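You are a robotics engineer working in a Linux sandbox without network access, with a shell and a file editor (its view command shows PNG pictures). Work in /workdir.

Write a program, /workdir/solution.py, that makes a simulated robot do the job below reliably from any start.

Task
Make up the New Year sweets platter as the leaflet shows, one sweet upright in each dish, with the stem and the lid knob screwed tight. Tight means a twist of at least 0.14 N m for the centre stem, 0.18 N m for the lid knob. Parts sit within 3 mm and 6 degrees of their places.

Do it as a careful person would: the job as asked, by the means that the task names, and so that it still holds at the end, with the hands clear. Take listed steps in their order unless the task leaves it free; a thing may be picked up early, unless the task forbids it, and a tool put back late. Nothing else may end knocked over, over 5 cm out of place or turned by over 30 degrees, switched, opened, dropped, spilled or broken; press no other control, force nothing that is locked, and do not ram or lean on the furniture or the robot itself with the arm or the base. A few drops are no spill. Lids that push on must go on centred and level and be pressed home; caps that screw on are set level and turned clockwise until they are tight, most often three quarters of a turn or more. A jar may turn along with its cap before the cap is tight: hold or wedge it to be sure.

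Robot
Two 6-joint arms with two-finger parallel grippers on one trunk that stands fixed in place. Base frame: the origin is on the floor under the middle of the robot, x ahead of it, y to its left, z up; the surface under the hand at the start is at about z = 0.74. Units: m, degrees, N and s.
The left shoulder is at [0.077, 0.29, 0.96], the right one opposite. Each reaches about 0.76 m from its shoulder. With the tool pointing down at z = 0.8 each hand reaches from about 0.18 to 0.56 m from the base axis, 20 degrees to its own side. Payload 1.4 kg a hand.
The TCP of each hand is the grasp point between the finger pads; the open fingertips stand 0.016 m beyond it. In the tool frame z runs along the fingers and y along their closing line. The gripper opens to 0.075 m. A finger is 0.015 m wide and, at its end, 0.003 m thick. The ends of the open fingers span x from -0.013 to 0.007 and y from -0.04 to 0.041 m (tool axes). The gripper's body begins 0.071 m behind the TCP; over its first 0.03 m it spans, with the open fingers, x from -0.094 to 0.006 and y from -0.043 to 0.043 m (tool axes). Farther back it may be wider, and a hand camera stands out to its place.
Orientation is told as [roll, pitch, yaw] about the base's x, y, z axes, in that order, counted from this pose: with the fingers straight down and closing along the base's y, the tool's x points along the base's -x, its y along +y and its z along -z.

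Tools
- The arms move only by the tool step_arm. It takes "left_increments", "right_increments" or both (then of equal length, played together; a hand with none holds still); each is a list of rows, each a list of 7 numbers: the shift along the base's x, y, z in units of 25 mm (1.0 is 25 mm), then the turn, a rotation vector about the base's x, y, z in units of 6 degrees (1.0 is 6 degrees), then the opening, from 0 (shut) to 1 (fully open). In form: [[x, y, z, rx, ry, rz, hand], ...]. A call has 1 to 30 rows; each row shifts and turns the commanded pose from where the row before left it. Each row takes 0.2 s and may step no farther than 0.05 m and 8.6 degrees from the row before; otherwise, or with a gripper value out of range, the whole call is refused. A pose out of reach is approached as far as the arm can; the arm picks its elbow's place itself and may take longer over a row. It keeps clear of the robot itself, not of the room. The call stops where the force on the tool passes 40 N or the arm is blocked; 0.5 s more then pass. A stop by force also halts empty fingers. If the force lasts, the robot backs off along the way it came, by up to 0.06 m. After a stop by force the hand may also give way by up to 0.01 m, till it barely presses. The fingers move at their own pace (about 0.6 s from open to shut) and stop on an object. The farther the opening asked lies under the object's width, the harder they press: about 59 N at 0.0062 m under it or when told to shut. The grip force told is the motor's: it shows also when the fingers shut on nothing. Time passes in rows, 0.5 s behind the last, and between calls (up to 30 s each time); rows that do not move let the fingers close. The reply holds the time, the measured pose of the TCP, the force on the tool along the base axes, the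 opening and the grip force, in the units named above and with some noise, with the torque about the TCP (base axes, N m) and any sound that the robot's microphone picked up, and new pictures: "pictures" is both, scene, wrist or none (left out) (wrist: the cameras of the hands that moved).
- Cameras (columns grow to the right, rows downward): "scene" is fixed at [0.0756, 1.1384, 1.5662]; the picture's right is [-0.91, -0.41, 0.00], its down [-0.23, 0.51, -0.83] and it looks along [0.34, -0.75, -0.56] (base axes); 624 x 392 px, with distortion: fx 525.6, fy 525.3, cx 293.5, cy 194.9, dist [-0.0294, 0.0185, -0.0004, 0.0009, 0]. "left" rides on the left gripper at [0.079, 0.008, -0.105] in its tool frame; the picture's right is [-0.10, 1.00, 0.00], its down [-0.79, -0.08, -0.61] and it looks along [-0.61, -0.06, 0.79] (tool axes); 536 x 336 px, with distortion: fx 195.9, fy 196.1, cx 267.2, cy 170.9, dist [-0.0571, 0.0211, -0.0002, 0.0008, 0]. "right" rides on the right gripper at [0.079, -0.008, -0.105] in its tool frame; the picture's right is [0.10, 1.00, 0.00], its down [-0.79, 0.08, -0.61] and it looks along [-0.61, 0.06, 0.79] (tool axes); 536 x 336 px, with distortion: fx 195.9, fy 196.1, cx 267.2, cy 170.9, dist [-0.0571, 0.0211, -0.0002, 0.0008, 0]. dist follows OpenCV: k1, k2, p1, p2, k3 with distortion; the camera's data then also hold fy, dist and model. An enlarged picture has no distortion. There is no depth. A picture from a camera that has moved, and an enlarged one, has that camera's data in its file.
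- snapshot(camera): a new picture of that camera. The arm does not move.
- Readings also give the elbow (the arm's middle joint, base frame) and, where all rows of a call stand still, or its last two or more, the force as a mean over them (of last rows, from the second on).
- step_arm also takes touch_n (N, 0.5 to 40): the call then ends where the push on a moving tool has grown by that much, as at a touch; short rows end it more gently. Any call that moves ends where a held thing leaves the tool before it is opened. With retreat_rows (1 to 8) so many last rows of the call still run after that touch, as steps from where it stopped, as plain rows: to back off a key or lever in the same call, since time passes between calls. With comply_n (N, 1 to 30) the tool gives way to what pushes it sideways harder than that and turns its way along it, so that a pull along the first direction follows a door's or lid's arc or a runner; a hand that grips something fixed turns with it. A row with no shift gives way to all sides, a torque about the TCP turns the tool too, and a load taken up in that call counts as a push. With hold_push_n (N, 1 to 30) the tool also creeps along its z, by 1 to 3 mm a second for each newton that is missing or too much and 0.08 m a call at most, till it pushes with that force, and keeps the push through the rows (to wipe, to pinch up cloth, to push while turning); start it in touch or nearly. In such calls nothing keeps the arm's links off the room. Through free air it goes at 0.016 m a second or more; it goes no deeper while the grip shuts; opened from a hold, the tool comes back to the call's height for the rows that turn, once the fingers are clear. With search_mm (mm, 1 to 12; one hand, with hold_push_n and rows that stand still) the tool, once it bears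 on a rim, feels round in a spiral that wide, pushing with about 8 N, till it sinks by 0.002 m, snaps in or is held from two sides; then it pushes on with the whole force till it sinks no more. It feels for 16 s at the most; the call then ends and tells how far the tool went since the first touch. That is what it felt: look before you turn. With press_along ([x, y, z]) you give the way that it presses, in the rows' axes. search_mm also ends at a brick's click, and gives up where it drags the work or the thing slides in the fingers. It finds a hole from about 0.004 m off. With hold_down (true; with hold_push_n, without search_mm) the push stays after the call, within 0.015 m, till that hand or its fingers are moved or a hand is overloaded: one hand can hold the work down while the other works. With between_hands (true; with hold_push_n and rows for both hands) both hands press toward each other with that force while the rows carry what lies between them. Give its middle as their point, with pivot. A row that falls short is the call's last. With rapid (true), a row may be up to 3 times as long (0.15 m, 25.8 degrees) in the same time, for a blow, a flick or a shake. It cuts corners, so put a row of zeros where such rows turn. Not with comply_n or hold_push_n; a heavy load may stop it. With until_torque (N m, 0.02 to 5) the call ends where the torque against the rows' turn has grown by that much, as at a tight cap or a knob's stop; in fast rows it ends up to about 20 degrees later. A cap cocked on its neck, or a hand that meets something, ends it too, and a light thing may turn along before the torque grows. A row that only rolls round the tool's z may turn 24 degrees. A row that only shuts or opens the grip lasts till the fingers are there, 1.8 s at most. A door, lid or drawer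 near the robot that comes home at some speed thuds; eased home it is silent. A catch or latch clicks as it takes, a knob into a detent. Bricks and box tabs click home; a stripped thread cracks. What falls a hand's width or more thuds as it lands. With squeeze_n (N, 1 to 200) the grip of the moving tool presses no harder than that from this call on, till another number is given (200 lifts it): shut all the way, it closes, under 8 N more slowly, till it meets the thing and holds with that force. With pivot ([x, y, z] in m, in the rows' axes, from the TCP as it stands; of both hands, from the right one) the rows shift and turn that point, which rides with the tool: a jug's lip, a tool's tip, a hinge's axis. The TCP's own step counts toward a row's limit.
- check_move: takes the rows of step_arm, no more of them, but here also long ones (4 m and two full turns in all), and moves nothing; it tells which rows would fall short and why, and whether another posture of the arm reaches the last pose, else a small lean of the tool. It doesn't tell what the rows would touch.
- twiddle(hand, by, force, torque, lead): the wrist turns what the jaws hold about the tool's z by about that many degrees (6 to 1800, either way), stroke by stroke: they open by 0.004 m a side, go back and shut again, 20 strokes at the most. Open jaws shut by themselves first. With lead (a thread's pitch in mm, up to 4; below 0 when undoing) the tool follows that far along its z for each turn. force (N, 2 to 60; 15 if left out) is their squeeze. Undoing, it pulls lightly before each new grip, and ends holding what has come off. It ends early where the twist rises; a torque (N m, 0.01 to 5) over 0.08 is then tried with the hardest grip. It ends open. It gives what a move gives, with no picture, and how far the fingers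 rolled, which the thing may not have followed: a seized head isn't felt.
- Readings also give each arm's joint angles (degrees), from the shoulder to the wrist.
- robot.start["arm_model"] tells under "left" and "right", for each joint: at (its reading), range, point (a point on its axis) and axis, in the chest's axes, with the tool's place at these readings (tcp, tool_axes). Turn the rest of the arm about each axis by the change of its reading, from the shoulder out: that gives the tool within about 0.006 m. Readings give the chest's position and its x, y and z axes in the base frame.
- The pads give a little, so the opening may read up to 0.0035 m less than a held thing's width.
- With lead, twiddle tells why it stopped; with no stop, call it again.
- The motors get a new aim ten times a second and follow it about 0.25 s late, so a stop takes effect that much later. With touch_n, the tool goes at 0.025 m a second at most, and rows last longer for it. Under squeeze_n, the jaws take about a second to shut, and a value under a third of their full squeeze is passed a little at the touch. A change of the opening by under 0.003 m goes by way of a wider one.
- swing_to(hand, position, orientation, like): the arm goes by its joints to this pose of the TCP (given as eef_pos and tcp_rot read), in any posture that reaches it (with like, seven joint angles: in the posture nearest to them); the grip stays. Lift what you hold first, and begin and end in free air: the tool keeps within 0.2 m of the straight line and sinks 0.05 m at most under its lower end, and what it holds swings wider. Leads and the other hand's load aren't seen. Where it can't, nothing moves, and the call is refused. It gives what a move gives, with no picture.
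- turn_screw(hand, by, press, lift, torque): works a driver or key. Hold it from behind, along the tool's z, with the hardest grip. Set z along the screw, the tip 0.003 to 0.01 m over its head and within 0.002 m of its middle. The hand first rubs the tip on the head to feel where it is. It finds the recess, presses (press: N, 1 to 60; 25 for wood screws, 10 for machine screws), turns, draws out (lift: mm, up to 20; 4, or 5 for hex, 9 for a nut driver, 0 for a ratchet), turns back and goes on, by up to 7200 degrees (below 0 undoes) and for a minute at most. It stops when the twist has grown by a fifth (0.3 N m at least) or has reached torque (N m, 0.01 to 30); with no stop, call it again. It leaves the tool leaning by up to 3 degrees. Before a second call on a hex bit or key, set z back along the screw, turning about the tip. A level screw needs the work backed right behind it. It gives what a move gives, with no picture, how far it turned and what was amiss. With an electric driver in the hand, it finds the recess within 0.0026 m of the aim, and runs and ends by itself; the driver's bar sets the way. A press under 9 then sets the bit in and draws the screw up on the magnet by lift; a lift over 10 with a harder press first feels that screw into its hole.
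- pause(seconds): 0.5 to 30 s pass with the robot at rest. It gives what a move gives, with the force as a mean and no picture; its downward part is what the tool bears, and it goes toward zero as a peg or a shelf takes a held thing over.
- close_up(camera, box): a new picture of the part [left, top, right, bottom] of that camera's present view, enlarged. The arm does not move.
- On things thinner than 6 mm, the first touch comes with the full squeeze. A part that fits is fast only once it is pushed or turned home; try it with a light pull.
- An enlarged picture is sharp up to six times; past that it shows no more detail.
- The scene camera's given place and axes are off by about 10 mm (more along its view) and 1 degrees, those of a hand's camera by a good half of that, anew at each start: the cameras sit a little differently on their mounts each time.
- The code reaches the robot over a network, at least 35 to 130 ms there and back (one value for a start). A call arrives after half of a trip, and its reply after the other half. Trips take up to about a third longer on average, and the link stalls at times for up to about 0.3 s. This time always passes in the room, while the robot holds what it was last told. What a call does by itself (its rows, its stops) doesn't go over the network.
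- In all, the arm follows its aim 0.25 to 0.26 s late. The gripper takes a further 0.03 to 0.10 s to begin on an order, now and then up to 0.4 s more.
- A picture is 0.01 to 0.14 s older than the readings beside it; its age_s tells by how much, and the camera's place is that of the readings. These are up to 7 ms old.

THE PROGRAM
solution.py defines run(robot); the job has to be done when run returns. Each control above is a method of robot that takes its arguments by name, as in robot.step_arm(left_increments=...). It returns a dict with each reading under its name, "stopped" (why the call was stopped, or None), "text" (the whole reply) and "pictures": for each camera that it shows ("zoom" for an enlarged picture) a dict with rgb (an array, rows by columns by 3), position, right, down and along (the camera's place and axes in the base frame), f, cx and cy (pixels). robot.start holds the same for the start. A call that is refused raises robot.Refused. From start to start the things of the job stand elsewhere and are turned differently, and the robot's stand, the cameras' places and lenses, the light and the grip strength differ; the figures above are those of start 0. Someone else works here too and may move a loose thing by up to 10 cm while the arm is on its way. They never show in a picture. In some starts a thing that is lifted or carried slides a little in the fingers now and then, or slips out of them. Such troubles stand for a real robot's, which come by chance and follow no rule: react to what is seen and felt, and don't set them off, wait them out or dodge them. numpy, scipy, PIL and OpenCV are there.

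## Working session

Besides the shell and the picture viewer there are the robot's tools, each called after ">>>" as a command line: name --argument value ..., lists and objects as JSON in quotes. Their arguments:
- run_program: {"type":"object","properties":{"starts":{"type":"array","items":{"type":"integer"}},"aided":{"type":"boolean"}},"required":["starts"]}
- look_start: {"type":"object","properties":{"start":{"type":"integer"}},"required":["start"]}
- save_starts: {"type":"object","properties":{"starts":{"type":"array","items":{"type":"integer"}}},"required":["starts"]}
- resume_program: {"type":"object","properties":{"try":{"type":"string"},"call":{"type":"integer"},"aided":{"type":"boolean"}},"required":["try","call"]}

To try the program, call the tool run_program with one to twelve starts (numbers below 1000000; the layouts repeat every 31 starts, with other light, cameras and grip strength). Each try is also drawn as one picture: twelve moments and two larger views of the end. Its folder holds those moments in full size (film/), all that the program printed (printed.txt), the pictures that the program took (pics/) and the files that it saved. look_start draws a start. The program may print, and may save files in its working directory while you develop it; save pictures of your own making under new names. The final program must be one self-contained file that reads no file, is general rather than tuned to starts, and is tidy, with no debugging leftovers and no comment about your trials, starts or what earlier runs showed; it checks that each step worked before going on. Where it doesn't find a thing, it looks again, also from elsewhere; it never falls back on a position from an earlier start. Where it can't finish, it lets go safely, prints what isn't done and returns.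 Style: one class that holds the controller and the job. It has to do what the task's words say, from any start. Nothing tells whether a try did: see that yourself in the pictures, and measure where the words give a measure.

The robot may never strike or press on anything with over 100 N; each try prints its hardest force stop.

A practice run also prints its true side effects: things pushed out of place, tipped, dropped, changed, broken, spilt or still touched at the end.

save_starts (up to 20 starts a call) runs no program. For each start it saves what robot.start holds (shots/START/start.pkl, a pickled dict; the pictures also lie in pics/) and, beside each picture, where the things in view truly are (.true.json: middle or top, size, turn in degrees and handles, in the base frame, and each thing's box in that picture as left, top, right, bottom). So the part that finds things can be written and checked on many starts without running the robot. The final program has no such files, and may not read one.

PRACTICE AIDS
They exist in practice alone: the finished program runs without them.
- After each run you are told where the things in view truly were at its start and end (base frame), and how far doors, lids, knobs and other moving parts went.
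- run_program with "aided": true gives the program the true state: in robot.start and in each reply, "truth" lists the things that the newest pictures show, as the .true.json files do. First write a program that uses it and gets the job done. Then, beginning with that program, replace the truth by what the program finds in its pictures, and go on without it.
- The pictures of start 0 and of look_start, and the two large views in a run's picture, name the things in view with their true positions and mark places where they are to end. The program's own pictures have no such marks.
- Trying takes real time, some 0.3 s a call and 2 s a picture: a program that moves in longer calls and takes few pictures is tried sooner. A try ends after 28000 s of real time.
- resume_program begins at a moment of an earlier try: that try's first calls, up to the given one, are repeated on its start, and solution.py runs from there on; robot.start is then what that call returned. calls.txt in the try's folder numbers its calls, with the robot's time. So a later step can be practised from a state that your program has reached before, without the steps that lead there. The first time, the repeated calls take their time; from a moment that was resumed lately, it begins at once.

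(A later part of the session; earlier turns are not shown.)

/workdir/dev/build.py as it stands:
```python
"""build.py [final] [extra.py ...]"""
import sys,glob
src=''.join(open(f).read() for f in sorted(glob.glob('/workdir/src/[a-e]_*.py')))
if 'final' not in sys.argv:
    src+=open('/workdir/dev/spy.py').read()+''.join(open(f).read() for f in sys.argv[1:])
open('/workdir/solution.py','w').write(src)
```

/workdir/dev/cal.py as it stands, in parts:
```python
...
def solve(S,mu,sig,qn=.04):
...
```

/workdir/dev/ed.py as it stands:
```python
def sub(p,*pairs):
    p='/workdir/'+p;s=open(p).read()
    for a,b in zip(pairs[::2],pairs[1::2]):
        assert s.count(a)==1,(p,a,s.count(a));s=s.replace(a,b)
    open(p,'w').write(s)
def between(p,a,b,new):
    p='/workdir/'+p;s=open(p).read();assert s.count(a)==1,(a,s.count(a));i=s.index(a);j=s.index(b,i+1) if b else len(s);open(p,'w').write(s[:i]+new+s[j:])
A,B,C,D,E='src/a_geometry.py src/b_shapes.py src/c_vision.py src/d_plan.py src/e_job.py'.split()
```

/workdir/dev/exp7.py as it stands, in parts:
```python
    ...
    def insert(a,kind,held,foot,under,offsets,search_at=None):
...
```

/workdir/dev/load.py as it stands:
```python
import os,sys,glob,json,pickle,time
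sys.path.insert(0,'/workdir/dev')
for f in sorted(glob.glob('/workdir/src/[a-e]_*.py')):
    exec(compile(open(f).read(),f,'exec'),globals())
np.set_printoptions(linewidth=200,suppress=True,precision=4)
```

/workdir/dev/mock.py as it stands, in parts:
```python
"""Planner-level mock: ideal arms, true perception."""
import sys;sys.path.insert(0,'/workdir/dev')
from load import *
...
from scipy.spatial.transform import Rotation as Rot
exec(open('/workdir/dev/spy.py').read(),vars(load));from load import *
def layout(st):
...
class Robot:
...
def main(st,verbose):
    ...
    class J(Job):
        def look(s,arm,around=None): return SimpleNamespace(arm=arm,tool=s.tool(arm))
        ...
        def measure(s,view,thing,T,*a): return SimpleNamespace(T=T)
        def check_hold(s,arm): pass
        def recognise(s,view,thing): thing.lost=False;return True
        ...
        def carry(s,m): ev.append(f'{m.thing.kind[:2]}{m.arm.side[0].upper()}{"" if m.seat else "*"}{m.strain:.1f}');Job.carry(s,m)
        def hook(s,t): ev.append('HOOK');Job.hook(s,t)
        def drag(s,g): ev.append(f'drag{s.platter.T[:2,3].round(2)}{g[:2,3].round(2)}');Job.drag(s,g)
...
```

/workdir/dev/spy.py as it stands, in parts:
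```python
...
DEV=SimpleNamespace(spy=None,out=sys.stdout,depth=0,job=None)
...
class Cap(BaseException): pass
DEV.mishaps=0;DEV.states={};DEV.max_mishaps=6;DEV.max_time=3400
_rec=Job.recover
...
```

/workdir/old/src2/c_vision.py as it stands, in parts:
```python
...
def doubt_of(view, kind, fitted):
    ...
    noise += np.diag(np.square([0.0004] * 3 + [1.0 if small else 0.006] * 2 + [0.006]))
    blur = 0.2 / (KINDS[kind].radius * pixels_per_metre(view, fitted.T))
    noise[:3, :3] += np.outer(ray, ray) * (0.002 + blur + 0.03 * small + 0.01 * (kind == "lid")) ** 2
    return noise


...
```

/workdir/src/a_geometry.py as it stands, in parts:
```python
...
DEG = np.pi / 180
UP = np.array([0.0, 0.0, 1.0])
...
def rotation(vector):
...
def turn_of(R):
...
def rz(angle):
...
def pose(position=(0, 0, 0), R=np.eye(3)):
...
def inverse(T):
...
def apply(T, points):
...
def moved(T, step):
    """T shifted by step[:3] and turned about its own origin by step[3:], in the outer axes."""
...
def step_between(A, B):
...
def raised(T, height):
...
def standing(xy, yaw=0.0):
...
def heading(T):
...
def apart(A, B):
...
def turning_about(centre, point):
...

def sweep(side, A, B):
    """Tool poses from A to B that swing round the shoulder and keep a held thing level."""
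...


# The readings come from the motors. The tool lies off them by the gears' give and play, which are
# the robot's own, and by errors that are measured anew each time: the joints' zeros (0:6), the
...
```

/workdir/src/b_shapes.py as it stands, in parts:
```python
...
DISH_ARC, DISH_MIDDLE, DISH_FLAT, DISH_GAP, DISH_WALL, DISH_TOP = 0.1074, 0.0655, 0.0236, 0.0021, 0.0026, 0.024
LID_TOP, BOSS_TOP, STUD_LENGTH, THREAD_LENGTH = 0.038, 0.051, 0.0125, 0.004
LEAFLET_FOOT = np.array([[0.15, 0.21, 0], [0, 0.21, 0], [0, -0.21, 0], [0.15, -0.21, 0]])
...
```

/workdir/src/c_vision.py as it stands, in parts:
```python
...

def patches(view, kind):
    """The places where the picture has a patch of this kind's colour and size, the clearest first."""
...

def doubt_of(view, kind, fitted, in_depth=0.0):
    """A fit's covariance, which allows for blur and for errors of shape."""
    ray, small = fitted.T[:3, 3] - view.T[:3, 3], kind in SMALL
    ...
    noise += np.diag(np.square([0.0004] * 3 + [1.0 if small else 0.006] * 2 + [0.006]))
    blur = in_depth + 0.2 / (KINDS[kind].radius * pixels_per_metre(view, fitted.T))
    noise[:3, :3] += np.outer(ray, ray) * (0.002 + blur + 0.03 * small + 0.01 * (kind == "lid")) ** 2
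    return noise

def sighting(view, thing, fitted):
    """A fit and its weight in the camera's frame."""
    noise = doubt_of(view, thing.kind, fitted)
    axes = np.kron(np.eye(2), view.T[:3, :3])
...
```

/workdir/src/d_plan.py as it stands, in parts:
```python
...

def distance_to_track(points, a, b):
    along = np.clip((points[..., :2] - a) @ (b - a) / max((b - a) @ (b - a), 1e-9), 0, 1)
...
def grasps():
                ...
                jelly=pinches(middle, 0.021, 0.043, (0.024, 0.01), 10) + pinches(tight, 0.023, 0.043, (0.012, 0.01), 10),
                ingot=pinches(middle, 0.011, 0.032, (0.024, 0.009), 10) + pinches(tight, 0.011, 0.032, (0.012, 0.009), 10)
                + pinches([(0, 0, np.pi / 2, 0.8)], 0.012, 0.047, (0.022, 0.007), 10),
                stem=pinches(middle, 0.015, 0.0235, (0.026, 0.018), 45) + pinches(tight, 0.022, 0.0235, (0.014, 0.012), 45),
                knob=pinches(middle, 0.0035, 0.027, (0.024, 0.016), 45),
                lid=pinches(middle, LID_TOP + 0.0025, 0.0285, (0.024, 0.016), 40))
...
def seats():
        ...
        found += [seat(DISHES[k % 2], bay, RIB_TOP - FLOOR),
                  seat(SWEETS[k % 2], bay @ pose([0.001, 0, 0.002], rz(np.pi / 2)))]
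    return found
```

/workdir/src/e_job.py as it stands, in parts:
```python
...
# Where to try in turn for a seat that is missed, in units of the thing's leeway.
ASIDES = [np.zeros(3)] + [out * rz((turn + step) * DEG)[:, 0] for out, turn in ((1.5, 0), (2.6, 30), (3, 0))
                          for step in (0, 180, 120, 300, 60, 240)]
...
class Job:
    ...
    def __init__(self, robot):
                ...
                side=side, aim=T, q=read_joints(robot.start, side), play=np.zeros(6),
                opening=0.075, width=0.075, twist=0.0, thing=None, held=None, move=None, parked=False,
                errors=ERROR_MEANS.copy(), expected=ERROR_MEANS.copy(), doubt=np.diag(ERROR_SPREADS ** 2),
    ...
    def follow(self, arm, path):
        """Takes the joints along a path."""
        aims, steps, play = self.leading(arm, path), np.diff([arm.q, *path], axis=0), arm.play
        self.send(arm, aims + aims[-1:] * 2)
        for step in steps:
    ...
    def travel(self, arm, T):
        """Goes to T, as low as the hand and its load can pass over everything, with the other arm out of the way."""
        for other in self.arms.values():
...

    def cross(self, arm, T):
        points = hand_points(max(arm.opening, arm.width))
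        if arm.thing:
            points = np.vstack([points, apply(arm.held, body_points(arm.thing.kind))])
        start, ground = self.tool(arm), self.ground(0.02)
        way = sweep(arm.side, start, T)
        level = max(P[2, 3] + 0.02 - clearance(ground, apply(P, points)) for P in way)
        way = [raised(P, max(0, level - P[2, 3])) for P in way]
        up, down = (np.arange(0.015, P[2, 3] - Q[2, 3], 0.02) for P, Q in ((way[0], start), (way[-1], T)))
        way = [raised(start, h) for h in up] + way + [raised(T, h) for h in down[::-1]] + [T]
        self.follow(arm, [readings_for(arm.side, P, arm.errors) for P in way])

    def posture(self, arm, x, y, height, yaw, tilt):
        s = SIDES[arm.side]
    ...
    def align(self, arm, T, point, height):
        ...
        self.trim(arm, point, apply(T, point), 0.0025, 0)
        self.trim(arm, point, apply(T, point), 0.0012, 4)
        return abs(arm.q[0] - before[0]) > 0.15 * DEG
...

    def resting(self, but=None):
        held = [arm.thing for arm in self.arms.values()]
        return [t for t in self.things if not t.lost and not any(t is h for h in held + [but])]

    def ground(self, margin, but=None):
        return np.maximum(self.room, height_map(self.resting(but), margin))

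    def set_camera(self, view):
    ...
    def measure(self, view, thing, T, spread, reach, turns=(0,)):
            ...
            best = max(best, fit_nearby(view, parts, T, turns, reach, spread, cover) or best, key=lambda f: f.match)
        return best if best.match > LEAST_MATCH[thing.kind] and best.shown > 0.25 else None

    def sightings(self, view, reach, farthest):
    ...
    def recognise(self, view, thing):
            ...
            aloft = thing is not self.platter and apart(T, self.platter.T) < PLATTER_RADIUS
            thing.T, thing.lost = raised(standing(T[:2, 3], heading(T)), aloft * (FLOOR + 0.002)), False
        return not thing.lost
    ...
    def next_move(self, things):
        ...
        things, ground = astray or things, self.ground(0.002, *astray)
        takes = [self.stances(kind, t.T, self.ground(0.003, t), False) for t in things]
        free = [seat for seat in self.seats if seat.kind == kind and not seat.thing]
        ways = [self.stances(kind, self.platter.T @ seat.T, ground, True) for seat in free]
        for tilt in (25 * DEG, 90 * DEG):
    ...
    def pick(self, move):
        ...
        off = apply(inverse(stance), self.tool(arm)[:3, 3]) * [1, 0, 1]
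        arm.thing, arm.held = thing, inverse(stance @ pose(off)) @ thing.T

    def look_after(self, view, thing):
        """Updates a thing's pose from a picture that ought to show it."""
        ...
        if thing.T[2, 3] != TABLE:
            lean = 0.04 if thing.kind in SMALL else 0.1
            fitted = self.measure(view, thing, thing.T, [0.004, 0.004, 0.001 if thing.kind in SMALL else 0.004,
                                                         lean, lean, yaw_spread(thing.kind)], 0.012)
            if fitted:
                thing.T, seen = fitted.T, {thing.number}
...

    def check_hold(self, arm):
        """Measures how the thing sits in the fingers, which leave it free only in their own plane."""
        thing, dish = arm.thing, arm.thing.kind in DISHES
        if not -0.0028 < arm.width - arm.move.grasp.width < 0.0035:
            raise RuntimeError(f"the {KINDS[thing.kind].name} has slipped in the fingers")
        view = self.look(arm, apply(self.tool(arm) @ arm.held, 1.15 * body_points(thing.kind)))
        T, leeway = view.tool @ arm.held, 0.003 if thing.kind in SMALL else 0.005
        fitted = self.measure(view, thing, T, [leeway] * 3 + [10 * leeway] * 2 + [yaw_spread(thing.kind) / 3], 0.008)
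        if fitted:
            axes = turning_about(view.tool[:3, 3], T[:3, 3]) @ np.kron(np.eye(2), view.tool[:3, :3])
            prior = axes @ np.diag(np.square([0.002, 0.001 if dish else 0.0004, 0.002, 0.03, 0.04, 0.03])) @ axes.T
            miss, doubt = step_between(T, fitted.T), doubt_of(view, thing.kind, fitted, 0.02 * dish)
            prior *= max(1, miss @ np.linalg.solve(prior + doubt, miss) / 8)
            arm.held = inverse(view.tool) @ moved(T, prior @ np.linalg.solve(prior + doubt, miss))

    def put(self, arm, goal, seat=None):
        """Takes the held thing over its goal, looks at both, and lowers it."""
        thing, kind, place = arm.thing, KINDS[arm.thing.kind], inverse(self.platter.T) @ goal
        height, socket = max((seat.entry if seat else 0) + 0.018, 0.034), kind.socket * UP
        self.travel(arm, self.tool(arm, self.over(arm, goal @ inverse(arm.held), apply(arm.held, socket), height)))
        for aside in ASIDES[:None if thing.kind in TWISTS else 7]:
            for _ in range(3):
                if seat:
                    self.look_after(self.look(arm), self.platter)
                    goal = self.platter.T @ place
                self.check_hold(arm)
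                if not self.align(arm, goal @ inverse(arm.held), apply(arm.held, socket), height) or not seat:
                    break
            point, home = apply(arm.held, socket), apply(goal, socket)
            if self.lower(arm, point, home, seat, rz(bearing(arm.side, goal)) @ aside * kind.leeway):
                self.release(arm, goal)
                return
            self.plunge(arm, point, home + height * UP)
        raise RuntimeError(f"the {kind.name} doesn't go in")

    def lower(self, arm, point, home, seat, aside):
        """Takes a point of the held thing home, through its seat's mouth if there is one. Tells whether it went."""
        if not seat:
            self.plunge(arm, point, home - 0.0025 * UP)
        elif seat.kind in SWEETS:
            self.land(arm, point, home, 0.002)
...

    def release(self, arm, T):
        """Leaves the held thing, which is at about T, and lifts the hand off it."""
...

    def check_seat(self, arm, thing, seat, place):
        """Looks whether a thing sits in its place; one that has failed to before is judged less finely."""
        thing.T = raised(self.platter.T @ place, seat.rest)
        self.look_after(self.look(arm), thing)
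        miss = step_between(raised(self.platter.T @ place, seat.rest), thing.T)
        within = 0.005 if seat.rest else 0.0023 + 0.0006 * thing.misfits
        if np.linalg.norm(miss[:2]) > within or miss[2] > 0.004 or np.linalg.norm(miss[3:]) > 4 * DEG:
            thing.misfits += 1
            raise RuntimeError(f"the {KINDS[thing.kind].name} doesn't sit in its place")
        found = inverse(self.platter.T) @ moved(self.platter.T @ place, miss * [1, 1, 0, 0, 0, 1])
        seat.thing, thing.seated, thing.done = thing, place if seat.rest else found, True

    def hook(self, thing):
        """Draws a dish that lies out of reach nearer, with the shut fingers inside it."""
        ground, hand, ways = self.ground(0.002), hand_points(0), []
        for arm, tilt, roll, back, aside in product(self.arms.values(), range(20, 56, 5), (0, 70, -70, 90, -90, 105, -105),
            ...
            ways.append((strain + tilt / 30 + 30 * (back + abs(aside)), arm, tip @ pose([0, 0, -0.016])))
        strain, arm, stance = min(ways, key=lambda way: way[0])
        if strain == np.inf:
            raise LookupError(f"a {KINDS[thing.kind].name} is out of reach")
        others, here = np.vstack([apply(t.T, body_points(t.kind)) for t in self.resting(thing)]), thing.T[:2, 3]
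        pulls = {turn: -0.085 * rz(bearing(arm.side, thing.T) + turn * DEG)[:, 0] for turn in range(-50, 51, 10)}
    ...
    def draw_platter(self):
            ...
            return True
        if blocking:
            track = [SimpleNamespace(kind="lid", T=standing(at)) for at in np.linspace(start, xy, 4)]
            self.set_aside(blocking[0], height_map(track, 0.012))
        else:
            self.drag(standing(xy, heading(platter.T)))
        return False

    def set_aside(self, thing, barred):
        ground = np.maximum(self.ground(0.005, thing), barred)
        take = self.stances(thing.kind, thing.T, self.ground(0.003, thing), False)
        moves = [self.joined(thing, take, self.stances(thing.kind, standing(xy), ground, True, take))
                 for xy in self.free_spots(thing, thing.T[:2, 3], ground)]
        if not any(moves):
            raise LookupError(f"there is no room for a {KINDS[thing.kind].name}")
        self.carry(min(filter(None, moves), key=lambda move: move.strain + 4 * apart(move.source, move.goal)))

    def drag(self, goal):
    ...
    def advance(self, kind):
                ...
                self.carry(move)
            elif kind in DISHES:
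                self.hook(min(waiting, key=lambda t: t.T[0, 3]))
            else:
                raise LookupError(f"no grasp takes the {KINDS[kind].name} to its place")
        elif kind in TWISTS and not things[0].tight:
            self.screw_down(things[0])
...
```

```bash
cd /workdir; mkdir -p old/src5 && cp src/*.py old/src5/; cat > tmp/ed3.py <<'EOF'
import sys;sys.path.insert(0,'/workdir/dev')
from ed import *
between(A,'def sweep(side','# The readings come from','''def sweep(side, A, B, reach):
    """Tool poses from A to B that swing round the shoulder, drawn in to reach, and keep a held thing level."""
    base, ends = arm_base(side)[:2], []
    for T in (A, B):
        x, y = T[:2, 3] - base
        swing, twist = np.arctan2(y, x), heading(T[:3, :3] @ DOWN)
        lean = turn_of(rz(-twist) @ T[:3, :3] @ DOWN)
        ends.append(np.r_[np.hypot(x, y), swing, T[2, 3], swing + wrapped(twist - swing), lean])
    way, strides = ends[:1], np.array([0.03, 0.07, 0.03, 0.13, 0.13, 0.13, 0.13])
    for corner in [np.r_[min(end[0], reach), end[1:]] for end in ends] + ends[1:]:
        way += [*np.linspace(way[-1], corner, int(np.ceil(np.linalg.norm((corner - way[-1]) / strides))) + 1)[1:]]
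    return [pose([*(base + out * rz(swing)[:2, 0]), z], rz(twist) @ rotation(lean) @ DOWN)
            for out, swing, z, twist, *lean in way]


''')
between(E,'    def cross(self','    def posture(','''    def cross(self, arm, T):
        """Goes to T over the things on the table, and round the leaflet."""
        points = hand_points(max(arm.opening, arm.width))
        if arm.thing:
            points = np.vstack([points, apply(arm.held, body_points(arm.thing.kind))])
        ground, berth = height_map(self.resting(), 0.02), cv2.dilate(self.room, np.ones((23, 23)))
        ways = [arched(sweep(arm.side, self.tool(arm), T, reach), points, ground) for reach in (1, 0.54, 0.48, 0.42, 0.36)]
        way = min(ways, key=lambda way: sum(max(0, -clearance(berth, apply(P, points))) for P in way))
        self.follow(arm, [readings_for(arm.side, P, arm.errors) for P in way + [T]])

''')
sub(E,'''        aims, steps, play = self.leading(arm, path), np.diff([arm.q, *path], axis=0), arm.play
''','''        path = np.vstack([np.linspace(a, b, int(np.abs(b - a)[:5].max() / (6 * DEG)) + 2)[1:]
                          for a, b in zip([arm.q, *path], path)])
        aims, steps, play = self.leading(arm, path), np.diff([arm.q, *path], axis=0), arm.play
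''','''"""Goes to T, as low as the hand and its load can pass over everything, with the other arm out of the way."""''','''"""Goes to T, with the other arm out of the way."""''')
sub(D,'def distance_to_track','''def arched(way, points, ground):
    """The poses of a way, raised in one arch that takes these points of the tool clear over the ground."""
    need = np.pad([P[2, 3] + max(0, 0.02 - clearance(ground, apply(P, points))) for P in way], 1)
    rising, falling = np.maximum.accumulate(need)[2:], np.maximum.accumulate(need[::-1])[:1:-1]
    return [raised(P, level - P[2, 3]) for P, level in zip(way, np.minimum(rising, falling))]


def distance_to_track''',
'bay @ pose([0.001, 0, 0.002], rz(np.pi / 2))','bay @ pose([0.001, 0, DISH_FLOOR], rz(np.pi / 2))',
'pinches(tight, 0.011, 0.032, (0.012, 0.009), 10)','pinches(tight, 0.015, 0.032, (0.012, 0.009), 10)',
'''pinches(tight, 0.022, 0.0235, (0.014, 0.012), 45),''','''pinches(tight, 0.022, 0.0235, (0.014, 0.012), 45)
                + pinches([(0, 0, 0, 3)], 0.048, 0.0056, (0.03, 0.02), 20, (30, 38, 45, 50)),''')
sub(B,'LID_TOP, BOSS_TOP, STUD_LENGTH, THREAD_LENGTH = 0.038, 0.051, 0.0125, 0.004','DISH_FLOOR, LID_TOP, BOSS_TOP, STUD_LENGTH, THREAD_LENGTH = 0.004, 0.038, 0.051, 0.0125, 0.004')
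sub(C,'def doubt_of(view, kind, fitted, in_depth=0.0):','def doubt_of(view, kind, fitted, in_depth):',
'''    """A fit's covariance, which allows for blur and for errors of shape."""''','''    """A fit's covariance, which allows for blur and for errors of shape, these as a share of its distance."""''',
'''    blur = in_depth + 0.2 / (KINDS[kind].radius * pixels_per_metre(view, fitted.T))
    noise[:3, :3] += np.outer(ray, ray) * (0.002 + blur + 0.03 * small + 0.01 * (kind == "lid")) ** 2
''','''    blur = 0.2 / (KINDS[kind].radius * pixels_per_metre(view, fitted.T))
    noise[:3, :3] += np.outer(ray, ray) * (in_depth + blur) ** 2
''','noise = doubt_of(view, thing.kind, fitted)','noise = doubt_of(view, thing.kind, fitted, 0.032 if thing.kind in SMALL else 0.012 if thing.kind == "lid" else 0.002)')
between(E,'    def check_hold(','    def release(','''    def check_hold(self, arm):
        """Measures how the thing sits in the fingers, which leave it free only in their own plane."""
        thing, dish = arm.thing, arm.thing.kind in DISHES
        if not -0.0028 < arm.width - arm.move.grasp.width < 0.0035:
            raise RuntimeError(f"the {KINDS[thing.kind].name} has slipped in the fingers")
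        view = self.look(arm, apply(self.tool(arm) @ arm.held, 1.15 * body_points(thing.kind)))
        T, leeway = view.tool @ arm.taken, 0.003 if thing.kind in SMALL else 0.005
        spread = [leeway] * 3 + [10 * leeway] * 2 + [yaw_spread(thing.kind) / 3]
        fitted = self.measure(view, thing, view.tool @ arm.held, spread, 0.008)
        if fitted:
            axes = turning_about(view.tool[:3, 3], T[:3, 3]) @ np.kron(np.eye(2), view.tool[:3, :3])
            miss = step_between(T, fitted.T)
            doubt = doubt_of(view, thing.kind, fitted, 0.02 if dish else 0.03 if thing.kind == "ingot" else 0.007)
            for slid in (1, 2, 4):
                give = [0.002 * slid, 0.0006 if dish else 0.0004, 0.002 * slid, 0.03, 0.04 * slid, 0.03]
                prior = axes @ np.diag(np.square(give)) @ axes.T
                if miss @ np.linalg.solve(prior + doubt, miss) < 10:
                    break
            arm.held = inverse(view.tool) @ moved(T, prior @ np.linalg.solve(prior + doubt, miss))

    def put(self, arm, goal, seat=None):
        """Takes the held thing over its goal, looks at both, and lowers it."""
        thing, kind, place = arm.thing, KINDS[arm.thing.kind], inverse(self.platter.T) @ goal
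        height, socket = max((seat.entry if seat else 0) + 0.018, 0.034), kind.socket * UP
        self.travel(arm, self.tool(arm, self.over(arm, goal @ inverse(arm.held), apply(arm.held, socket), height)))
        arm.misjudged = None
        for aside in ASIDES[:None if thing.kind in TWISTS else 8]:
            for _ in range(3):
                if seat:
                    self.look_after(self.look(arm), self.platter)
                    goal = self.platter.T @ place
                self.check_hold(arm)
                if not self.align(arm, goal @ inverse(arm.held), apply(arm.held, socket), height) or not seat:
                    break
            point, home = apply(arm.held, socket), apply(goal, socket)
            if self.lower(arm, point, home, seat, rz(bearing(arm.side, goal)) @ aside * kind.leeway):
                self.release(arm, goal)
                return
            self.plunge(arm, point, home + height * UP)
        raise RuntimeError(f"the {kind.name} doesn't go in")

    def lower(self, arm, point, home, seat, aside):
        """Takes a point of the held thing home, through its seat's mouth if there is one. Tells whether it went."""
        if not seat or seat.kind in SWEETS:
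            self.plunge(arm, point, home - 0.002 * UP)
            return True
        mouth = home + seat.entry * UP + aside
        if seat.kind in DISHES:
            return self.land(arm, point, mouth, 0.006) > 0.003 and self.land(arm, point, home, 0.0025) > -0.004
        sank = self.land(arm, point if arm.misjudged is None else point + arm.misjudged, mouth, 0.008)
        if sank > 0.0025:
            return self.plunge(arm, point, home + (seat.rest - 0.004) * UP)[2] < mouth[2] - 0.0045
        if arm.misjudged is None:
            # A touch before its time shows that the thing lies farther along the camera's ray than it seemed.
            ray = point - arm.mount[:3, 3]
            arm.misjudged = ray / (self.tool(arm)[2, :3] @ ray) * np.clip(0.6 * (sank + 0.0012), -0.003, 0.002)
        return False

''')
sub(E,'''        arm.thing, arm.held = thing, inverse(stance @ pose(off)) @ thing.T
''','''        arm.thing, arm.held = thing, inverse(stance @ pose(off)) @ thing.T
        arm.taken = arm.held
''','thing=None, held=None, move=None, parked=False,','thing=None, held=None, taken=None, misjudged=None, move=None, parked=False,',
'''ASIDES = [np.zeros(3)] + [out''','''ASIDES = [np.zeros(3)] * 2 + [out''',
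'self.trim(arm, point, apply(T, point), 0.0012, 4)','self.trim(arm, point, apply(T, point), 0.001, 4)',
'''        return best if best.match > LEAST_MATCH[thing.kind] and best.shown > 0.25 else None
''','''        if thing.kind in SMALL and share_of(view, "red", apply(best.T, ring(0.007, 0.018))) > 0.6:
            return None
        return best if best.match > LEAST_MATCH[thing.kind] and best.shown > 0.25 else None
''','aloft * (FLOOR + 0.002)','aloft * (FLOOR + DISH_FLOOR)',
'''            lean = 0.04 if thing.kind in SMALL else 0.1
            fitted = self.measure(view, thing, thing.T, [0.004, 0.004, 0.001 if thing.kind in SMALL else 0.004,
                                                         lean, lean, yaw_spread(thing.kind)], 0.012)
''','''            rise, lean = (0.0005, 0.02) if thing.kind in SWEETS else (0.001, 0.04) if thing.kind in SMALL else (0.004, 0.1)
            fitted = self.measure(view, thing, thing.T, [0.004, 0.004, rise, lean, lean, yaw_spread(thing.kind)], 0.012)
''')
between(E,'    def check_seat(','    def hook(','''    def check_seat(self, arm, thing, seat, place):
        """Looks whether a thing sits in its place. A seat's walls or stud guide a thing more finely than the
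        camera can tell; a sweet has no such guide, and is judged less finely each time that it is set anew."""
        thing.T = raised(self.platter.T @ place, seat.rest)
        self.look_after(self.look(arm), thing)
        miss = step_between(raised(self.platter.T @ place, seat.rest), thing.T)
        within, turn = (0.0026 + 0.0005 * thing.misfits, 5 + thing.misfits) if thing.kind in SWEETS else (0.0045, 4)
        if np.linalg.norm(miss[:2]) > within or miss[2] > 0.004 or np.linalg.norm(miss[3:]) > turn * DEG:
            thing.misfits += 1
            raise RuntimeError(f"the {KINDS[thing.kind].name} doesn't sit in its place")
        play = np.array([1, 1, 0, 0, 0, 20]) * (0 if seat.rest else KINDS[thing.kind].leeway)
        thing.seated = inverse(self.platter.T) @ moved(self.platter.T @ place, np.clip(miss, -play, play))
        seat.thing, thing.done = thing, True

''')
sub(C,'def patches(view, kind):','''def share_of(view, tint, points):
    return sample(np.float32(tints(view)[tint]), project(view, points)[None]).mean()


def patches(view, kind):''')
sub(E,'''            elif kind in DISHES:
                self.hook(min(waiting, key=lambda t: t.T[0, 3]))
            else:
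                raise LookupError(f"no grasp takes the {KINDS[kind].name} to its place")
''','''            elif not self.make_way(waiting):
                self.hook(min(waiting, key=lambda t: t.T[0, 3]))
''','''    def set_aside(self, thing, barred):
        ground = np.maximum(self.ground(0.005, thing), barred)
''','''    def make_way(self, things):
        """Sets aside a loose thing that alone keeps the hands from one of these. Tells whether there was one."""
        for thing, other in product(things, self.resting(self.platter)):
            if other is not thing and not other.done and apart(thing.T, other.T) < KINDS[other.kind].radius + 0.12:
                before, after = (self.stances(thing.kind, thing.T, self.ground(0.003, thing, gone), False)
                                 for gone in (None, other))
                here = SimpleNamespace(kind="lid", T=standing(thing.T[:2, 3]))
                move = after and not before and self.way_aside(other, height_map([here], 0.002))
                if move:
                    self.carry(move)
                    return True
        return False

    def way_aside(self, thing, barred):
        """The easiest move of a thing to a free spot outside the barred ground, if there is any."""
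        ground = np.maximum(self.ground(0.005, thing), barred)
''','''        if not any(moves):
            raise LookupError(f"there is no room for a {KINDS[thing.kind].name}")
        self.carry(min(filter(None, moves), key=lambda move: move.strain + 4 * apart(move.source, move.goal)))
''','''        return min(filter(None, moves), key=lambda move: move.strain + 4 * apart(move.source, move.goal), default=None)
''','''        if blocking:
            track = [SimpleNamespace(kind="lid", T=standing(at)) for at in np.linspace(start, xy, 4)]
            self.set_aside(blocking[0], height_map(track, 0.012))
        else:
            self.drag(standing(xy, heading(platter.T)))
        return False
''','''        if blocking:
            track = height_map([SimpleNamespace(kind="lid", T=standing(at)) for at in np.linspace(start, xy, 4)], 0.012)
            move = next(filter(None, (self.way_aside(thing, track) for thing in blocking)), None)
            if not move:
                return True
            self.carry(move)
        else:
            self.drag(standing(xy, heading(platter.T)))
        return False
''','''    def resting(self, but=None):
        held = [arm.thing for arm in self.arms.values()]
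        return [t for t in self.things if not t.lost and not any(t is h for h in held + [but])]

    def ground(self, margin, but=None):
        return np.maximum(self.room, height_map(self.resting(but), margin))
''','''    def resting(self, *but):
        held = [arm.thing for arm in self.arms.values()]
        return [t for t in self.things if not t.lost and not any(t is other for other in (*held, *but))]

    def ground(self, margin, *but):
        return np.maximum(self.room, height_map(self.resting(*but), margin))
''','''        takes = [self.stances(kind, t.T, self.ground(0.003, t), False) for t in things]
''','''        takes = [self.stances(kind, t.T, self.ground(0.003, t), False)
                 or self.stances(kind, t.T, self.ground(0, t), False, None if astray else ()) for t in things]
''','''        strain, arm, stance = min(ways, key=lambda way: way[0])
        if strain == np.inf:
            raise LookupError(f"a {KINDS[thing.kind].name} is out of reach")
''','''        strain, arm, stance = min(ways, key=lambda way: way[0])
        if strain == np.inf or thing.kind not in DISHES:
            raise LookupError(f"no grasp takes the {KINDS[thing.kind].name} to its place")
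''')
sub('dev/spy.py','DEV.max_mishaps=6;DEV.max_time=3400','DEV.max_mishaps=9;DEV.max_time=3200')
EOF
python3 tmp/ed3.py; python3 dev/build.py; (timeout 560 python3 dev/mock.py 14 0 8 > tmp/m1.txt 2>&1 &) ; timeout 560 python3 dev/mock.py 5 1 2; cat tmp/m1.txt
```

```text
The platter is made up.
5 jeL*0.1 drag[0.5  0.07][0.41 0.04] stR1.6 crL0.7 crL0.3 crL0.2 grL0.2 grL1.1 grL*2.0 grL1.1 jeL0.2 jeL0.2 jeR0.1 inL0.1 inR0.2 inR1.6 liR0.2 knR0.2 | calls 409 sim 892 cpu 32
The platter is made up.
1 jeL*0.0 jeR*0.1 inR*0.2 drag[ 0.56 -0.04][ 0.41 -0.03] stR0.1 crL1.0 crL2.1 crL*3.2 crL0.5 grL0.7 grL0.1 grL*0.8 grR0.7 jeR0.2 jeL0.2 jeR0.2 inR0.3 inR0.2 inR*0.4 inR0.1 liR*0.7 liR0.1 knR0.1 | calls 482 sim 1050 cpu 54
The platter is made up.
2 jeR*0.1 inL*0.1 drag[0.5  0.12][0.41 0.04] stR0.0 crL0.6 crL0.3 crL0.6 grL0.8 grL0.1 grL*2.0 grL1.3 jeL0.1 jeL0.2 jeR0.2 inL0.2 inR0.2 inR*0.4 inR0.0 liR*0.7 liR0.2 knR0.1 | calls 455 sim 1000 cpu 41
The platter is made up.
14 jeL*0.1 inR*0.1 drag[ 0.56 -0.04][ 0.42 -0.01] stR*2.1 stR0.1 crL0.3 crL0.5 HOOK crL*1.9 crL0.8 grL0.1 grL0.2 grL*3.3 grL*1.9 grR1.7 jeR0.3 jeL0.2 jeR0.1 inR0.9 inR0.2 inR0.1 liR0.2 knR0.1 | calls 472 sim 1047 cpu 47
The platter is made up.
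0 jeL*0.1 jeR*0.1 drag[0.55 0.02][0.43 0.03] stR*0.6 stR0.2 crL0.6 crL0.3 crL*0.8 crL0.1 grL0.0 grL0.9 grL*2.6 grR*1.0 grR0.2 jeL0.3 jeL0.2 jeR0.1 inR0.1 inR0.1 inR*0.4 inL0.2 liR*0.6 liR0.3 knR0.2 | calls 496 sim 1090 cpu 56
```

```bash
cd /workdir; (timeout 570 python3 dev/mock.py 3 4 6 7 8 9 10 > tmp/m1.txt 2>&1 &) ; (timeout 570 python3 dev/mock.py 11 12 13 15 16 17 18 19 > tmp/m2.txt 2>&1 &); cat > tmp/d5.py <<'E'
import re,glob,numpy as np,collections
for f in sorted(glob.glob('/workdir/runs/021_start*/out.txt')):
    out=[];kind=None;prev=''
    for l in open(f):
        m=re.search(r'carry (\w+) (\w+)#.* (seat|spot) strain',l)
        if m:
            kind=m[2] if m[3]=='seat' and m[2] in('stem','knob','lid') else None
            if kind: out.append('\n  '+kind+':')
        m=re.search(r'land aimed .* sank (\S+) of (\S+)',l)
        if m and kind: out.append(m[1])
        m=re.search(r'plunge -> .* at z (\S+)',l)
        if m and kind and 'land aimed' in prev:
            s=dict(stem=24,knob=79.2,lid=79.2)[kind]-float(m[1])
            if s>-10: out.append('(%.1f)'%s)
        prev=l
        if kind and 'check_seat' in l: out.append('OK')
        if kind and 'PRINT' in l: out.append(l.split('again:')[-1].strip()[-22:])
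    if out: print(f.split('/')[3],' '.join(out).replace('\n',' |')[:700])
E
python3 tmp/d5.py
```

```text
021_start0  |  stem: 1.5 1.6 0.2 6.4 (7.2) OK
021_start1  |  stem: -0.6 -0.9 6.4 (6.7) OK  |  lid: 6.4 (23.9) OK  |  knob: -3.6 -4.1 -4.2 -4.3 -5.1 -5.5 -5.4 -5.7 -5.1 -5.3 -5.4 -5.4 -5.6 -5.7 -5.8 -5.3 -6.1 -6.1 -6.1 id knob doesn't go in.  |  knob:  now the measured one. ob is not to be found. olate ingot, lid knob.
021_start12  |  stem: 5.7 (7.2) OK  |  lid: 7.2 (24.6) OK  |  knob: -3.1 -3.3 -3.0 -2.7 -3.6 -3.1 -3.6 -3.3 -3.9 -4.1 -4.0 -3.9 -3.7 -3.3 -3.0 -3.9 -3.4 -4.1 -4.6 id knob doesn't go in.  |  knob: 4.8 (5.3) OK he platter is made up.
021_start17  |  stem: -1.1 -1.3 6.2 (6.3) OK  |  lid: 8.0 (25.0) OK  |  knob: -3.4 -3.6 -3.4 -3.6 -3.9 -3.7 -3.0 -3.7 -4.1 -3.5 -4.1 -4.1 -3.7 -3.9 -3.8 3.6 (3.8) -4.1 -4.4 -4.6 id knob doesn't go in.  |  knob: 4.5 (4.6) OK ngot, chocolate ingot.
021_start2  |  stem: -2.8 -3.1 -2.7 -2.9 -3.0 -2.9 -3.0 -2.8 -3.2 -2.8 -2.8 -3.4 4.9 (5.0) OK
021_start3  |  stem: 5.5 (5.9) OK  |  lid: 7.4 (24.3) OK  |  knob: -3.3 -3.9 -4.1 -4.3 -4.3 -4.6 -4.3 -4.4 -4.3 -4.5 -4.6 -4.9 -4.7 -4.5 -4.5 -4.6 -4.7 -4.9 -4.4 id knob doesn't go in.  |  knob: -3.3 -3.7 -3.7 -4.0 -4.4 -4.7 -4.6 -4.5 -4.8 -4.5 -5.1 -4.7 -4.7 -5.2 -5.2 -4.9 -5.0 -4.7 -4.8 id knob doesn't go in.  |  knob: 3.3 -4.6 -5.4 -6.2 0.5 -7.2 -10.5 -9.0 -8.8 -9.0 -8.5 -8.7 -0.5 -8.3 -8.1 -8.0 -8.3 -8.6 -8.1 id knob doesn't go in.  |  knob: 4.8 (5.0) OK ngot, chocolate ingot.
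021_start4  |  stem: 3.8 (6.5) OK
021_start5  |  stem: -0.2 -3.7 -1.9 -2.2 -1.6 5.1 (5.7) OK
021_start6  |  stem: 6.0 (6.4) OK  |  lid: 8.5 (23.0) OK  |  knob: -4.3 -4.1 -4.3 -4.4 -4.4 -4.2 -4.8 -4.7 -4.4 -4.7 -4.7 -5.1 -4.9 -4.9 -4.6 -4.6 -4.7 -4.7 -5.4 id knob doesn't go in.  |  knob: -4.8 -5.0 -4.8 -5.1 -5.4 -5.7 -5.7 -5.4 -5.3 -5.7 -6.0 -5.8 -6.1 -6.0 -5.7 -5.9 -5.8 -5.6 -5.7 id knob doesn't go in.  |  knob: -4.7 -5.4 -6.0 -6.4 -6.8 -7.0 -7.0 -7.6 -7.2 -7.3 -7.8 -7.7 -7.6 -8.2 -7.9 -8.1 -7.9 -7.4 -7.4 id knob doesn't go in.  |  knob: -2.3 -1.3 -0.2 1.1 1.5 2.7 2.8 3.6 (3.7) 4.2 (4.4) OK s missed the lid knob. 5 2826.4  PRINT CAPPED
021_start8  |  stem: 6.4 (6.5) OK  |  lid: d is not where it was.  |  lid: 5.7 (24.8) OK  |  knob: 5.3 (5.5) OK he platter is made up.
021_start9  |  stem: 5.7 (6.3) OK  |  lid: 8.3 (24.3) OK  |  knob: -4.4 -4.3 -4.7 -4.9 -5.5 -5.9 -5.8 -5.6 -5.6 -6.2 -6.2 -6.4 -6.1 -6.2 -6.3 -6.2 -6.6 -6.2 -6.2 id knob doesn't go in.  |  knob: -4.7 -5.1 -4.9 -5.0 -4.9 -5.6 -5.9 -5.7 -6.2 -7.0 -7.2 -7.8 -8.8 -9.7 -9.3 -9.7 -9.9 -9.8 -9.8 id knob doesn't go in.  |  knob: -0.2 -9.2 -9.7 -11.3 -12.0 -12.2 -12.2 -13.1 -12.6 -12.5 -13.2 -13.2 -13.1 -13.4 -13.2 -13.5 -13.5 -13.4 -13.5 id knob doesn't go in.  |  knob: -5.8 -8.1 -9.3 -10.9 -11.2 -11.9 -12.1 -12.5 -12.5 -12.3 -12.6 -12.4 -12.7 -12.8 -12.3 -12.7 -12.8 -12.9 -12.6 id knob doesn't go in.  |  knob: -6.8 -8.0 -8.7 -8.9 -10.1 -10.2 -10.6 -10.8 -10.7 -10.5 -10.7 -10.7 -10.9 -11.1 -10.8 -10.8 -11.2 -1
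```

```bash
cd /workdir; cat > tmp/ed4.py <<'EOF'
import sys;sys.path.insert(0,'/workdir/dev')
from ed import *
between(E,'        sank = self.land(arm, point if arm.misjudged','    def release(','''        point = point if arm.misjudged is None else point + arm.misjudged
        sank = self.land(arm, point, mouth, 0.008)
        if sank > 0.003:
            return self.plunge(arm, point, home + (seat.rest - 0.004) * UP)[2] < mouth[2] - 0.0045
        if arm.misjudged is None:
            # A touch before its time shows that the thing lies farther along the camera's ray than it seemed.
            ray, up = point - arm.mount[:3, 3], self.tool(arm)[2, :3]
            arm.misjudged = (0.6 * ray / (ray @ up) + 0.4 * up) * np.clip(sank - 0.0012, -0.005, 0.002)
        return False

''')
sub(E,'''ASIDES = [np.zeros(3)] * 2 + [out * rz((turn + step) * DEG)[:, 0] for out, turn in ((1.5, 0), (2.6, 30), (3, 0))
                          for step in (0, 180, 120, 300, 60, 240)]''','''ASIDES = [np.zeros(3)] * 2 + [out * rz((turn + step) * DEG)[:, 0] for out, turn in ((1.5, 0), (2.6, 30), (3, 0))
                              for step in (0, 180, 120, 300, 60, 240)]''')
EOF
python3 tmp/ed4.py; sleep 420; cat tmp/m1.txt tmp/m2.txt | grep -v "^The platter is made"
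```

```text
3 drag[ 0.45 -0.03][0.42 0.02] stR*0.6 stR0.1 crL0.5 crL0.3 crL0.2 grL0.2 grL3.6 grL0.3 jeL0.2 jeL0.1 jeR0.1 inL0.1 inR0.2 inR0.1 liR0.2 knR0.2 | calls 398 sim 865 cpu 33
4 stR*0.2 jeR*0.1 inL*0.2 drag[0.6  0.01][ 0.47 -0.02] stR0.7 crL0.2 crL0.6 crL*2.2 crL1.1 grL0.3 grL*0.9 grL0.2 HOOK grL*2.1 grR*1.9 grR0.8 jeR1.7 jeL0.0 jeR0.1 inL0.1 inR0.2 inR0.2 liR*0.9 liR0.3 knR0.2 | calls 505 sim 1095 cpu 53
6 jeL*0.1 inR*0.1 drag[0.5  0.01][0.41 0.03] stR0.1 crL0.5 crL0.5 HOOK crL*1.2 crL0.1 grL0.1 grL0.2 grL*1.4 grR0.2 jeL0.2 jeL0.1 jeR0.1 inR0.2 inR0.2 inR*0.4 inL0.1 liR0.2 knR0.2 | calls 464 sim 1020 cpu 43
7 jeR*0.1 inL*0.2 knR*0.1 drag[0.5  0.07][0.41 0.03] stR*0.4 stL0.0 crL1.1 crL0.3 crL0.2 grL0.2 grL0.3 grL*2.1 grL1.2 jeL0.2 jeL0.3 jeR0.2 inL0.2 inR0.2 inR0.1 liR0.2 knR0.3 | calls 456 sim 998 cpu 45
8 jeL*0.0 jeR*0.1 inR*0.1 drag[0.56 0.06][0.43 0.03] stR*0.8 stR0.2 crL0.5 crL0.3 crL*0.5 crL0.1 grL0.6 grL0.2 grL*1.8 grR0.1 jeL0.3 jeL0.2 jeR0.1 inR0.2 inR0.2 inR*0.5 inL0.2 liR0.7 knR0.2 | calls 484 sim 1054 cpu 49
9 jeL*0.0 jeR*0.1 inR*0.1 drag[ 0.5  -0.04][0.4 0. ] stR0.3 crL0.5 crL0.4 crL0.5 grL0.2 grL0.1 grL*1.7 grR1.1 jeR0.2 jeL0.2 jeR0.1 inR0.7 inR0.1 inR0.2 liR0.1 knR0.0 | calls 440 sim 960 cpu 39
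10 jeL*0.1 drag[0.5  0.02][0.41 0.03] stR0.2 crL0.6 crL0.3 crL0.6 grL0.2 grL0.2 grL*1.7 grR0.8 jeL0.1 jeR0.3 jeR0.1 inL0.1 inR0.1 inR0.1 liR0.2 knR0.2 | calls 412 sim 899 cpu 34
11 inL*0.2 drag[0.5  0.01][0.41 0.02] stR*1.4 stR0.1 crL1.1 crL0.3 crL0.7 grL0.2 grL0.2 grL2.6 jeL0.2 jeR0.5 jeR0.1 inL0.4 inR0.1 inR0.3 liR0.2 knR0.1 | calls 410 sim 908 cpu 34
12 jeL*0.0 jeR*0.1 drag[0.48 0.02][0.41 0.03] stR0.1 crL0.4 crL0.3 crL0.7 grL0.9 grL0.2 grL*2.9 grL1.9 jeL0.2 jeL0.3 jeR0.1 inL0.2 inR0.2 inR0.1 liR0.2 knR0.2 | calls 421 sim 925 cpu 37
13 jeR*0.1 jeR*0.0 knR*0.2 drag[0.5  0.11][0.41 0.03] stR*0.5 stR0.1 crL0.5 crL0.2 HOOK crL*1.7 crL0.2 grL0.9 grL0.1 grL*2.2 grL1.3 jeL0.2 jeL0.1 jeR0.2 inL0.0 inR0.2 inR0.2 liR0.2 knR0.2 | calls 469 sim 1032 cpu 53
15 jeR*0.1 inL*0.1 drag[0.56 0.12][0.44 0.04] stR0.2 crL0.6 crL0.4 crL*1.0 crL0.2 grL0.3 grL0.1 HOOK grL*2.2 grL1.1 jeL0.3 jeL0.1 jeR0.2 inL0.2 inR0.2 inR*0.5 inR0.1 liR1.4 knR0.3 | calls 459 sim 1007 cpu 47
16 stR*0.0 jeL*0.1 jeL*0.1 inR*0.1 drag[0.46 0.16][0.41 0.03] stR0.3 crL0.8 crL0.3 crL0.2 grL0.2 grL0.2 grL*2.5 grL1.4 jeL0.2 jeL0.1 jeR0.1 inL0.3 inR0.3 inR0.3 liR0.2 knR0.2 | calls 458 sim 1016 cpu 49
17 jeR*0.1 inR*0.2 drag[0.54 0.09][0.42 0.04] stR*0.7 stR0.2 crL0.5 crL0.3 crL*1.1 crL0.2 grL1.5 grL0.2 HOOK grL*2.1 grL1.0 jeL0.2 jeL0.2 jeR*0.6 jeR0.1 inR0.1 inR0.2 inR*0.5 inL0.2 liR0.3 knR0.2 | calls 487 sim 1063 cpu 48
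18 jeL*0.1 inR*0.2 drag[0.6  0.02][0.46 0.03] stR*0.7 stR0.3 crL0.8 crL0.3 crL*1.1 crL0.2 grL0.1 grL*0.7 grL0.1 grL1.2 jeL0.8 jeR0.7 jeR0.1 inR0.1 inR0.2 inR*0.4 inL0.2 liR1.1 knR0.5 | calls 465 sim 1006 cpu 38
19 jeR*0.1 drag[0.54 0.01][0.44 0.03] stR0.2 crL2.6 crL0.3 crL*1.0 crL0.2 grL0.7 grL0.8 grL*1.9 grR*0.7 grR0.1 jeL0.4 jeR0.6 jeR*0.4 jeR0.1 inR0.2 inR0.2 inR*0.5 inL0.2 liR*1.0 liR0.4 knR0.3 | calls 481 sim 1053 cpu 49
```

```bash
cd /workdir; ls runs/021_start12 runs/021_start12/film; cat runs/021_start12/printed.txt | tail -5; python3 - <<'E'
import pickle
D=pickle.load(open('/workdir/runs/021_start12/log.pkl','rb'))
print([t['name'] for t in D['start']['truth']]);print(D['start']['truth'][0])
for n,k,r in D['log'][::-1]:
    if r.get('truth') and r.get('pictures'):
        for t in r['truth']: print(t['name'],t['centre'],t['yaw'],t['tilt'])
        break
E
cat tmp/c3.py
```

```text
runs/021_start12:
calls.txt
film
film.png
log.pkl
out.txt
pics
printed.txt
replay.pkl
solution.py

runs/021_start12/film:
00_0s.png
01_48s.png
02_126s.png
03_206s.png
04_327s.png
05_505s.png
06_774s.png
07_960s.png
08_1188s.png
09_1468s.png
10_1807s.png
11_2126s.png
Trying again: the chocolate ingot doesn't sit in its place.
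Trying again: the lid knob doesn't go in.
The platter is made up.
['round platter', 'cream petal dish', 'jelly cup', 'green petal dish', 'chocolate ingot', 'cream petal dish', 'jelly cup', 'green petal dish', 'chocolate ingot', 'cream petal dish', 'jelly cup', 'green petal dish', 'chocolate ingot', 'platter lid', 'centre stem', 'lid knob']
{'name': 'round platter', 'centre': [0.485, 0.024, 0.752], 'size': [0.238, 0.238, 0.024], 'yaw': -88.0, 'tilt': 0, 'foot_top_z': [0.74, 0.764]}
round platter [0.427, 0.034, 0.752] -91.0 0
cream petal dish [0.394, 0.092, 0.758] 29.0 0
jelly cup [0.394, 0.09, 0.766] 149.0 0
green petal dish [0.359, 0.036, 0.758] 89.0 0
chocolate ingot [0.461, 0.091, 0.765] -31.0 0
cream petal dish [0.493, 0.033, 0.758] -91.0 0
jelly cup [0.496, 0.034, 0.766] -104.0 0
green petal dish [0.461, 0.09, 0.758] -31.0 0
chocolate ingot [0.361, 0.035, 0.765] -91.0 0
cream petal dish [0.391, -0.023, 0.758] 149.0 0
jelly cup [0.392, -0.023, 0.766] -5.0 0
green petal dish [0.459, -0.025, 0.758] -151.0 0
chocolate ingot [0.46, -0.026, 0.765] -151.0 0
platter lid [0.427, 0.035, 0.782] 104.0 0
centre stem [0.427, 0.034, 0.786] -53.0 0
lid knob [0.427, 0.034, 0.821] -130.0 0
import sys;sys.path.insert(0,'/workdir/dev')
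from show import *
NAME={'round platter':'platter','cream petal dish':'cream','green petal dish':'green','jelly cup':'jelly','chocolate ingot':'ingot','platter lid':'lid','centre stem':'stem','lid knob':'knob'}
H=dict(platter=.012,cream=.012,green=.012,jelly=.016,ingot=.0155,lid=.0255,stem=.034,knob=.013)
def tru(v,kind,T):
    c=[t for t in v.truth or [] if NAME.get(t['name'])==kind]
    return min(c,key=lambda t:np.linalg.norm(np.array(t['centre'])-apply(T,H[kind]*UP))) if c else None
if __name__=='__main__':
  import collections
  D=collections.defaultdict(list)
  for s in (0,1,2,3,4,5,6,8,9,12,14,17):
    R=replay(f'021_start{s}');pl=None
    for r in R.rec:
        if r.T is None: continue
        v=R.views[r.n]
        if r.kind=='platter' and r.caller=='sightings': pl=r
        if r.held and pl is not None and pl.n==r.n-1:
            a,b=tru(v,r.kind,r.T),tru(R.views[pl.n],'platter',pl.T)
            if a is None or b is None: continue
            # true place of the held thing as the camera would have it, going by the platter's own fit
            P=R.views[pl.n].T@inverse(pl.C)@pl.T
            dyaw=wrapped(heading(P)-(b['yaw']+90)*DEG,np.pi/3)
            true=apply(P,H['platter']*UP)+P[:3,:3]@rz(-heading(P)+dyaw)@(np.array(a['centre'])-b['centre'])
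            ray=unit(true-v.T[:3,3]);side=unit(np.cross(ray,v.T[:3,1]));ax=np.array([side,np.cross(ray,side),ray])
            W=np.array([r.tool[:3,1]*[1,1,0],np.cross(r.tool[:3,1],UP),UP])
            D[r.kind].append(np.r_[s,ax@(apply(r.T,H[r.kind]*UP)-true)*1e3,ax@(apply(r.guess,H[r.kind]*UP)-true)*1e3,(P[2,3]-TABLE)*1e3,lean_of(P)/DEG,pl.match,r.match])
  for k,v in D.items():
    v=np.array(v);S=np.unique(v[:,0]);m=np.array([np.median(v[v[:,0]==s],0) for s in S])
    print(k,len(v),'fit(side,up,ray) guess(side,up,ray) platter z, lean, matches\n   mean',m.mean(0)[1:].round(2),'\n   sd  ',m.std(0)[1:].round(2))
    if k=='knob': print(m.round(1))
```

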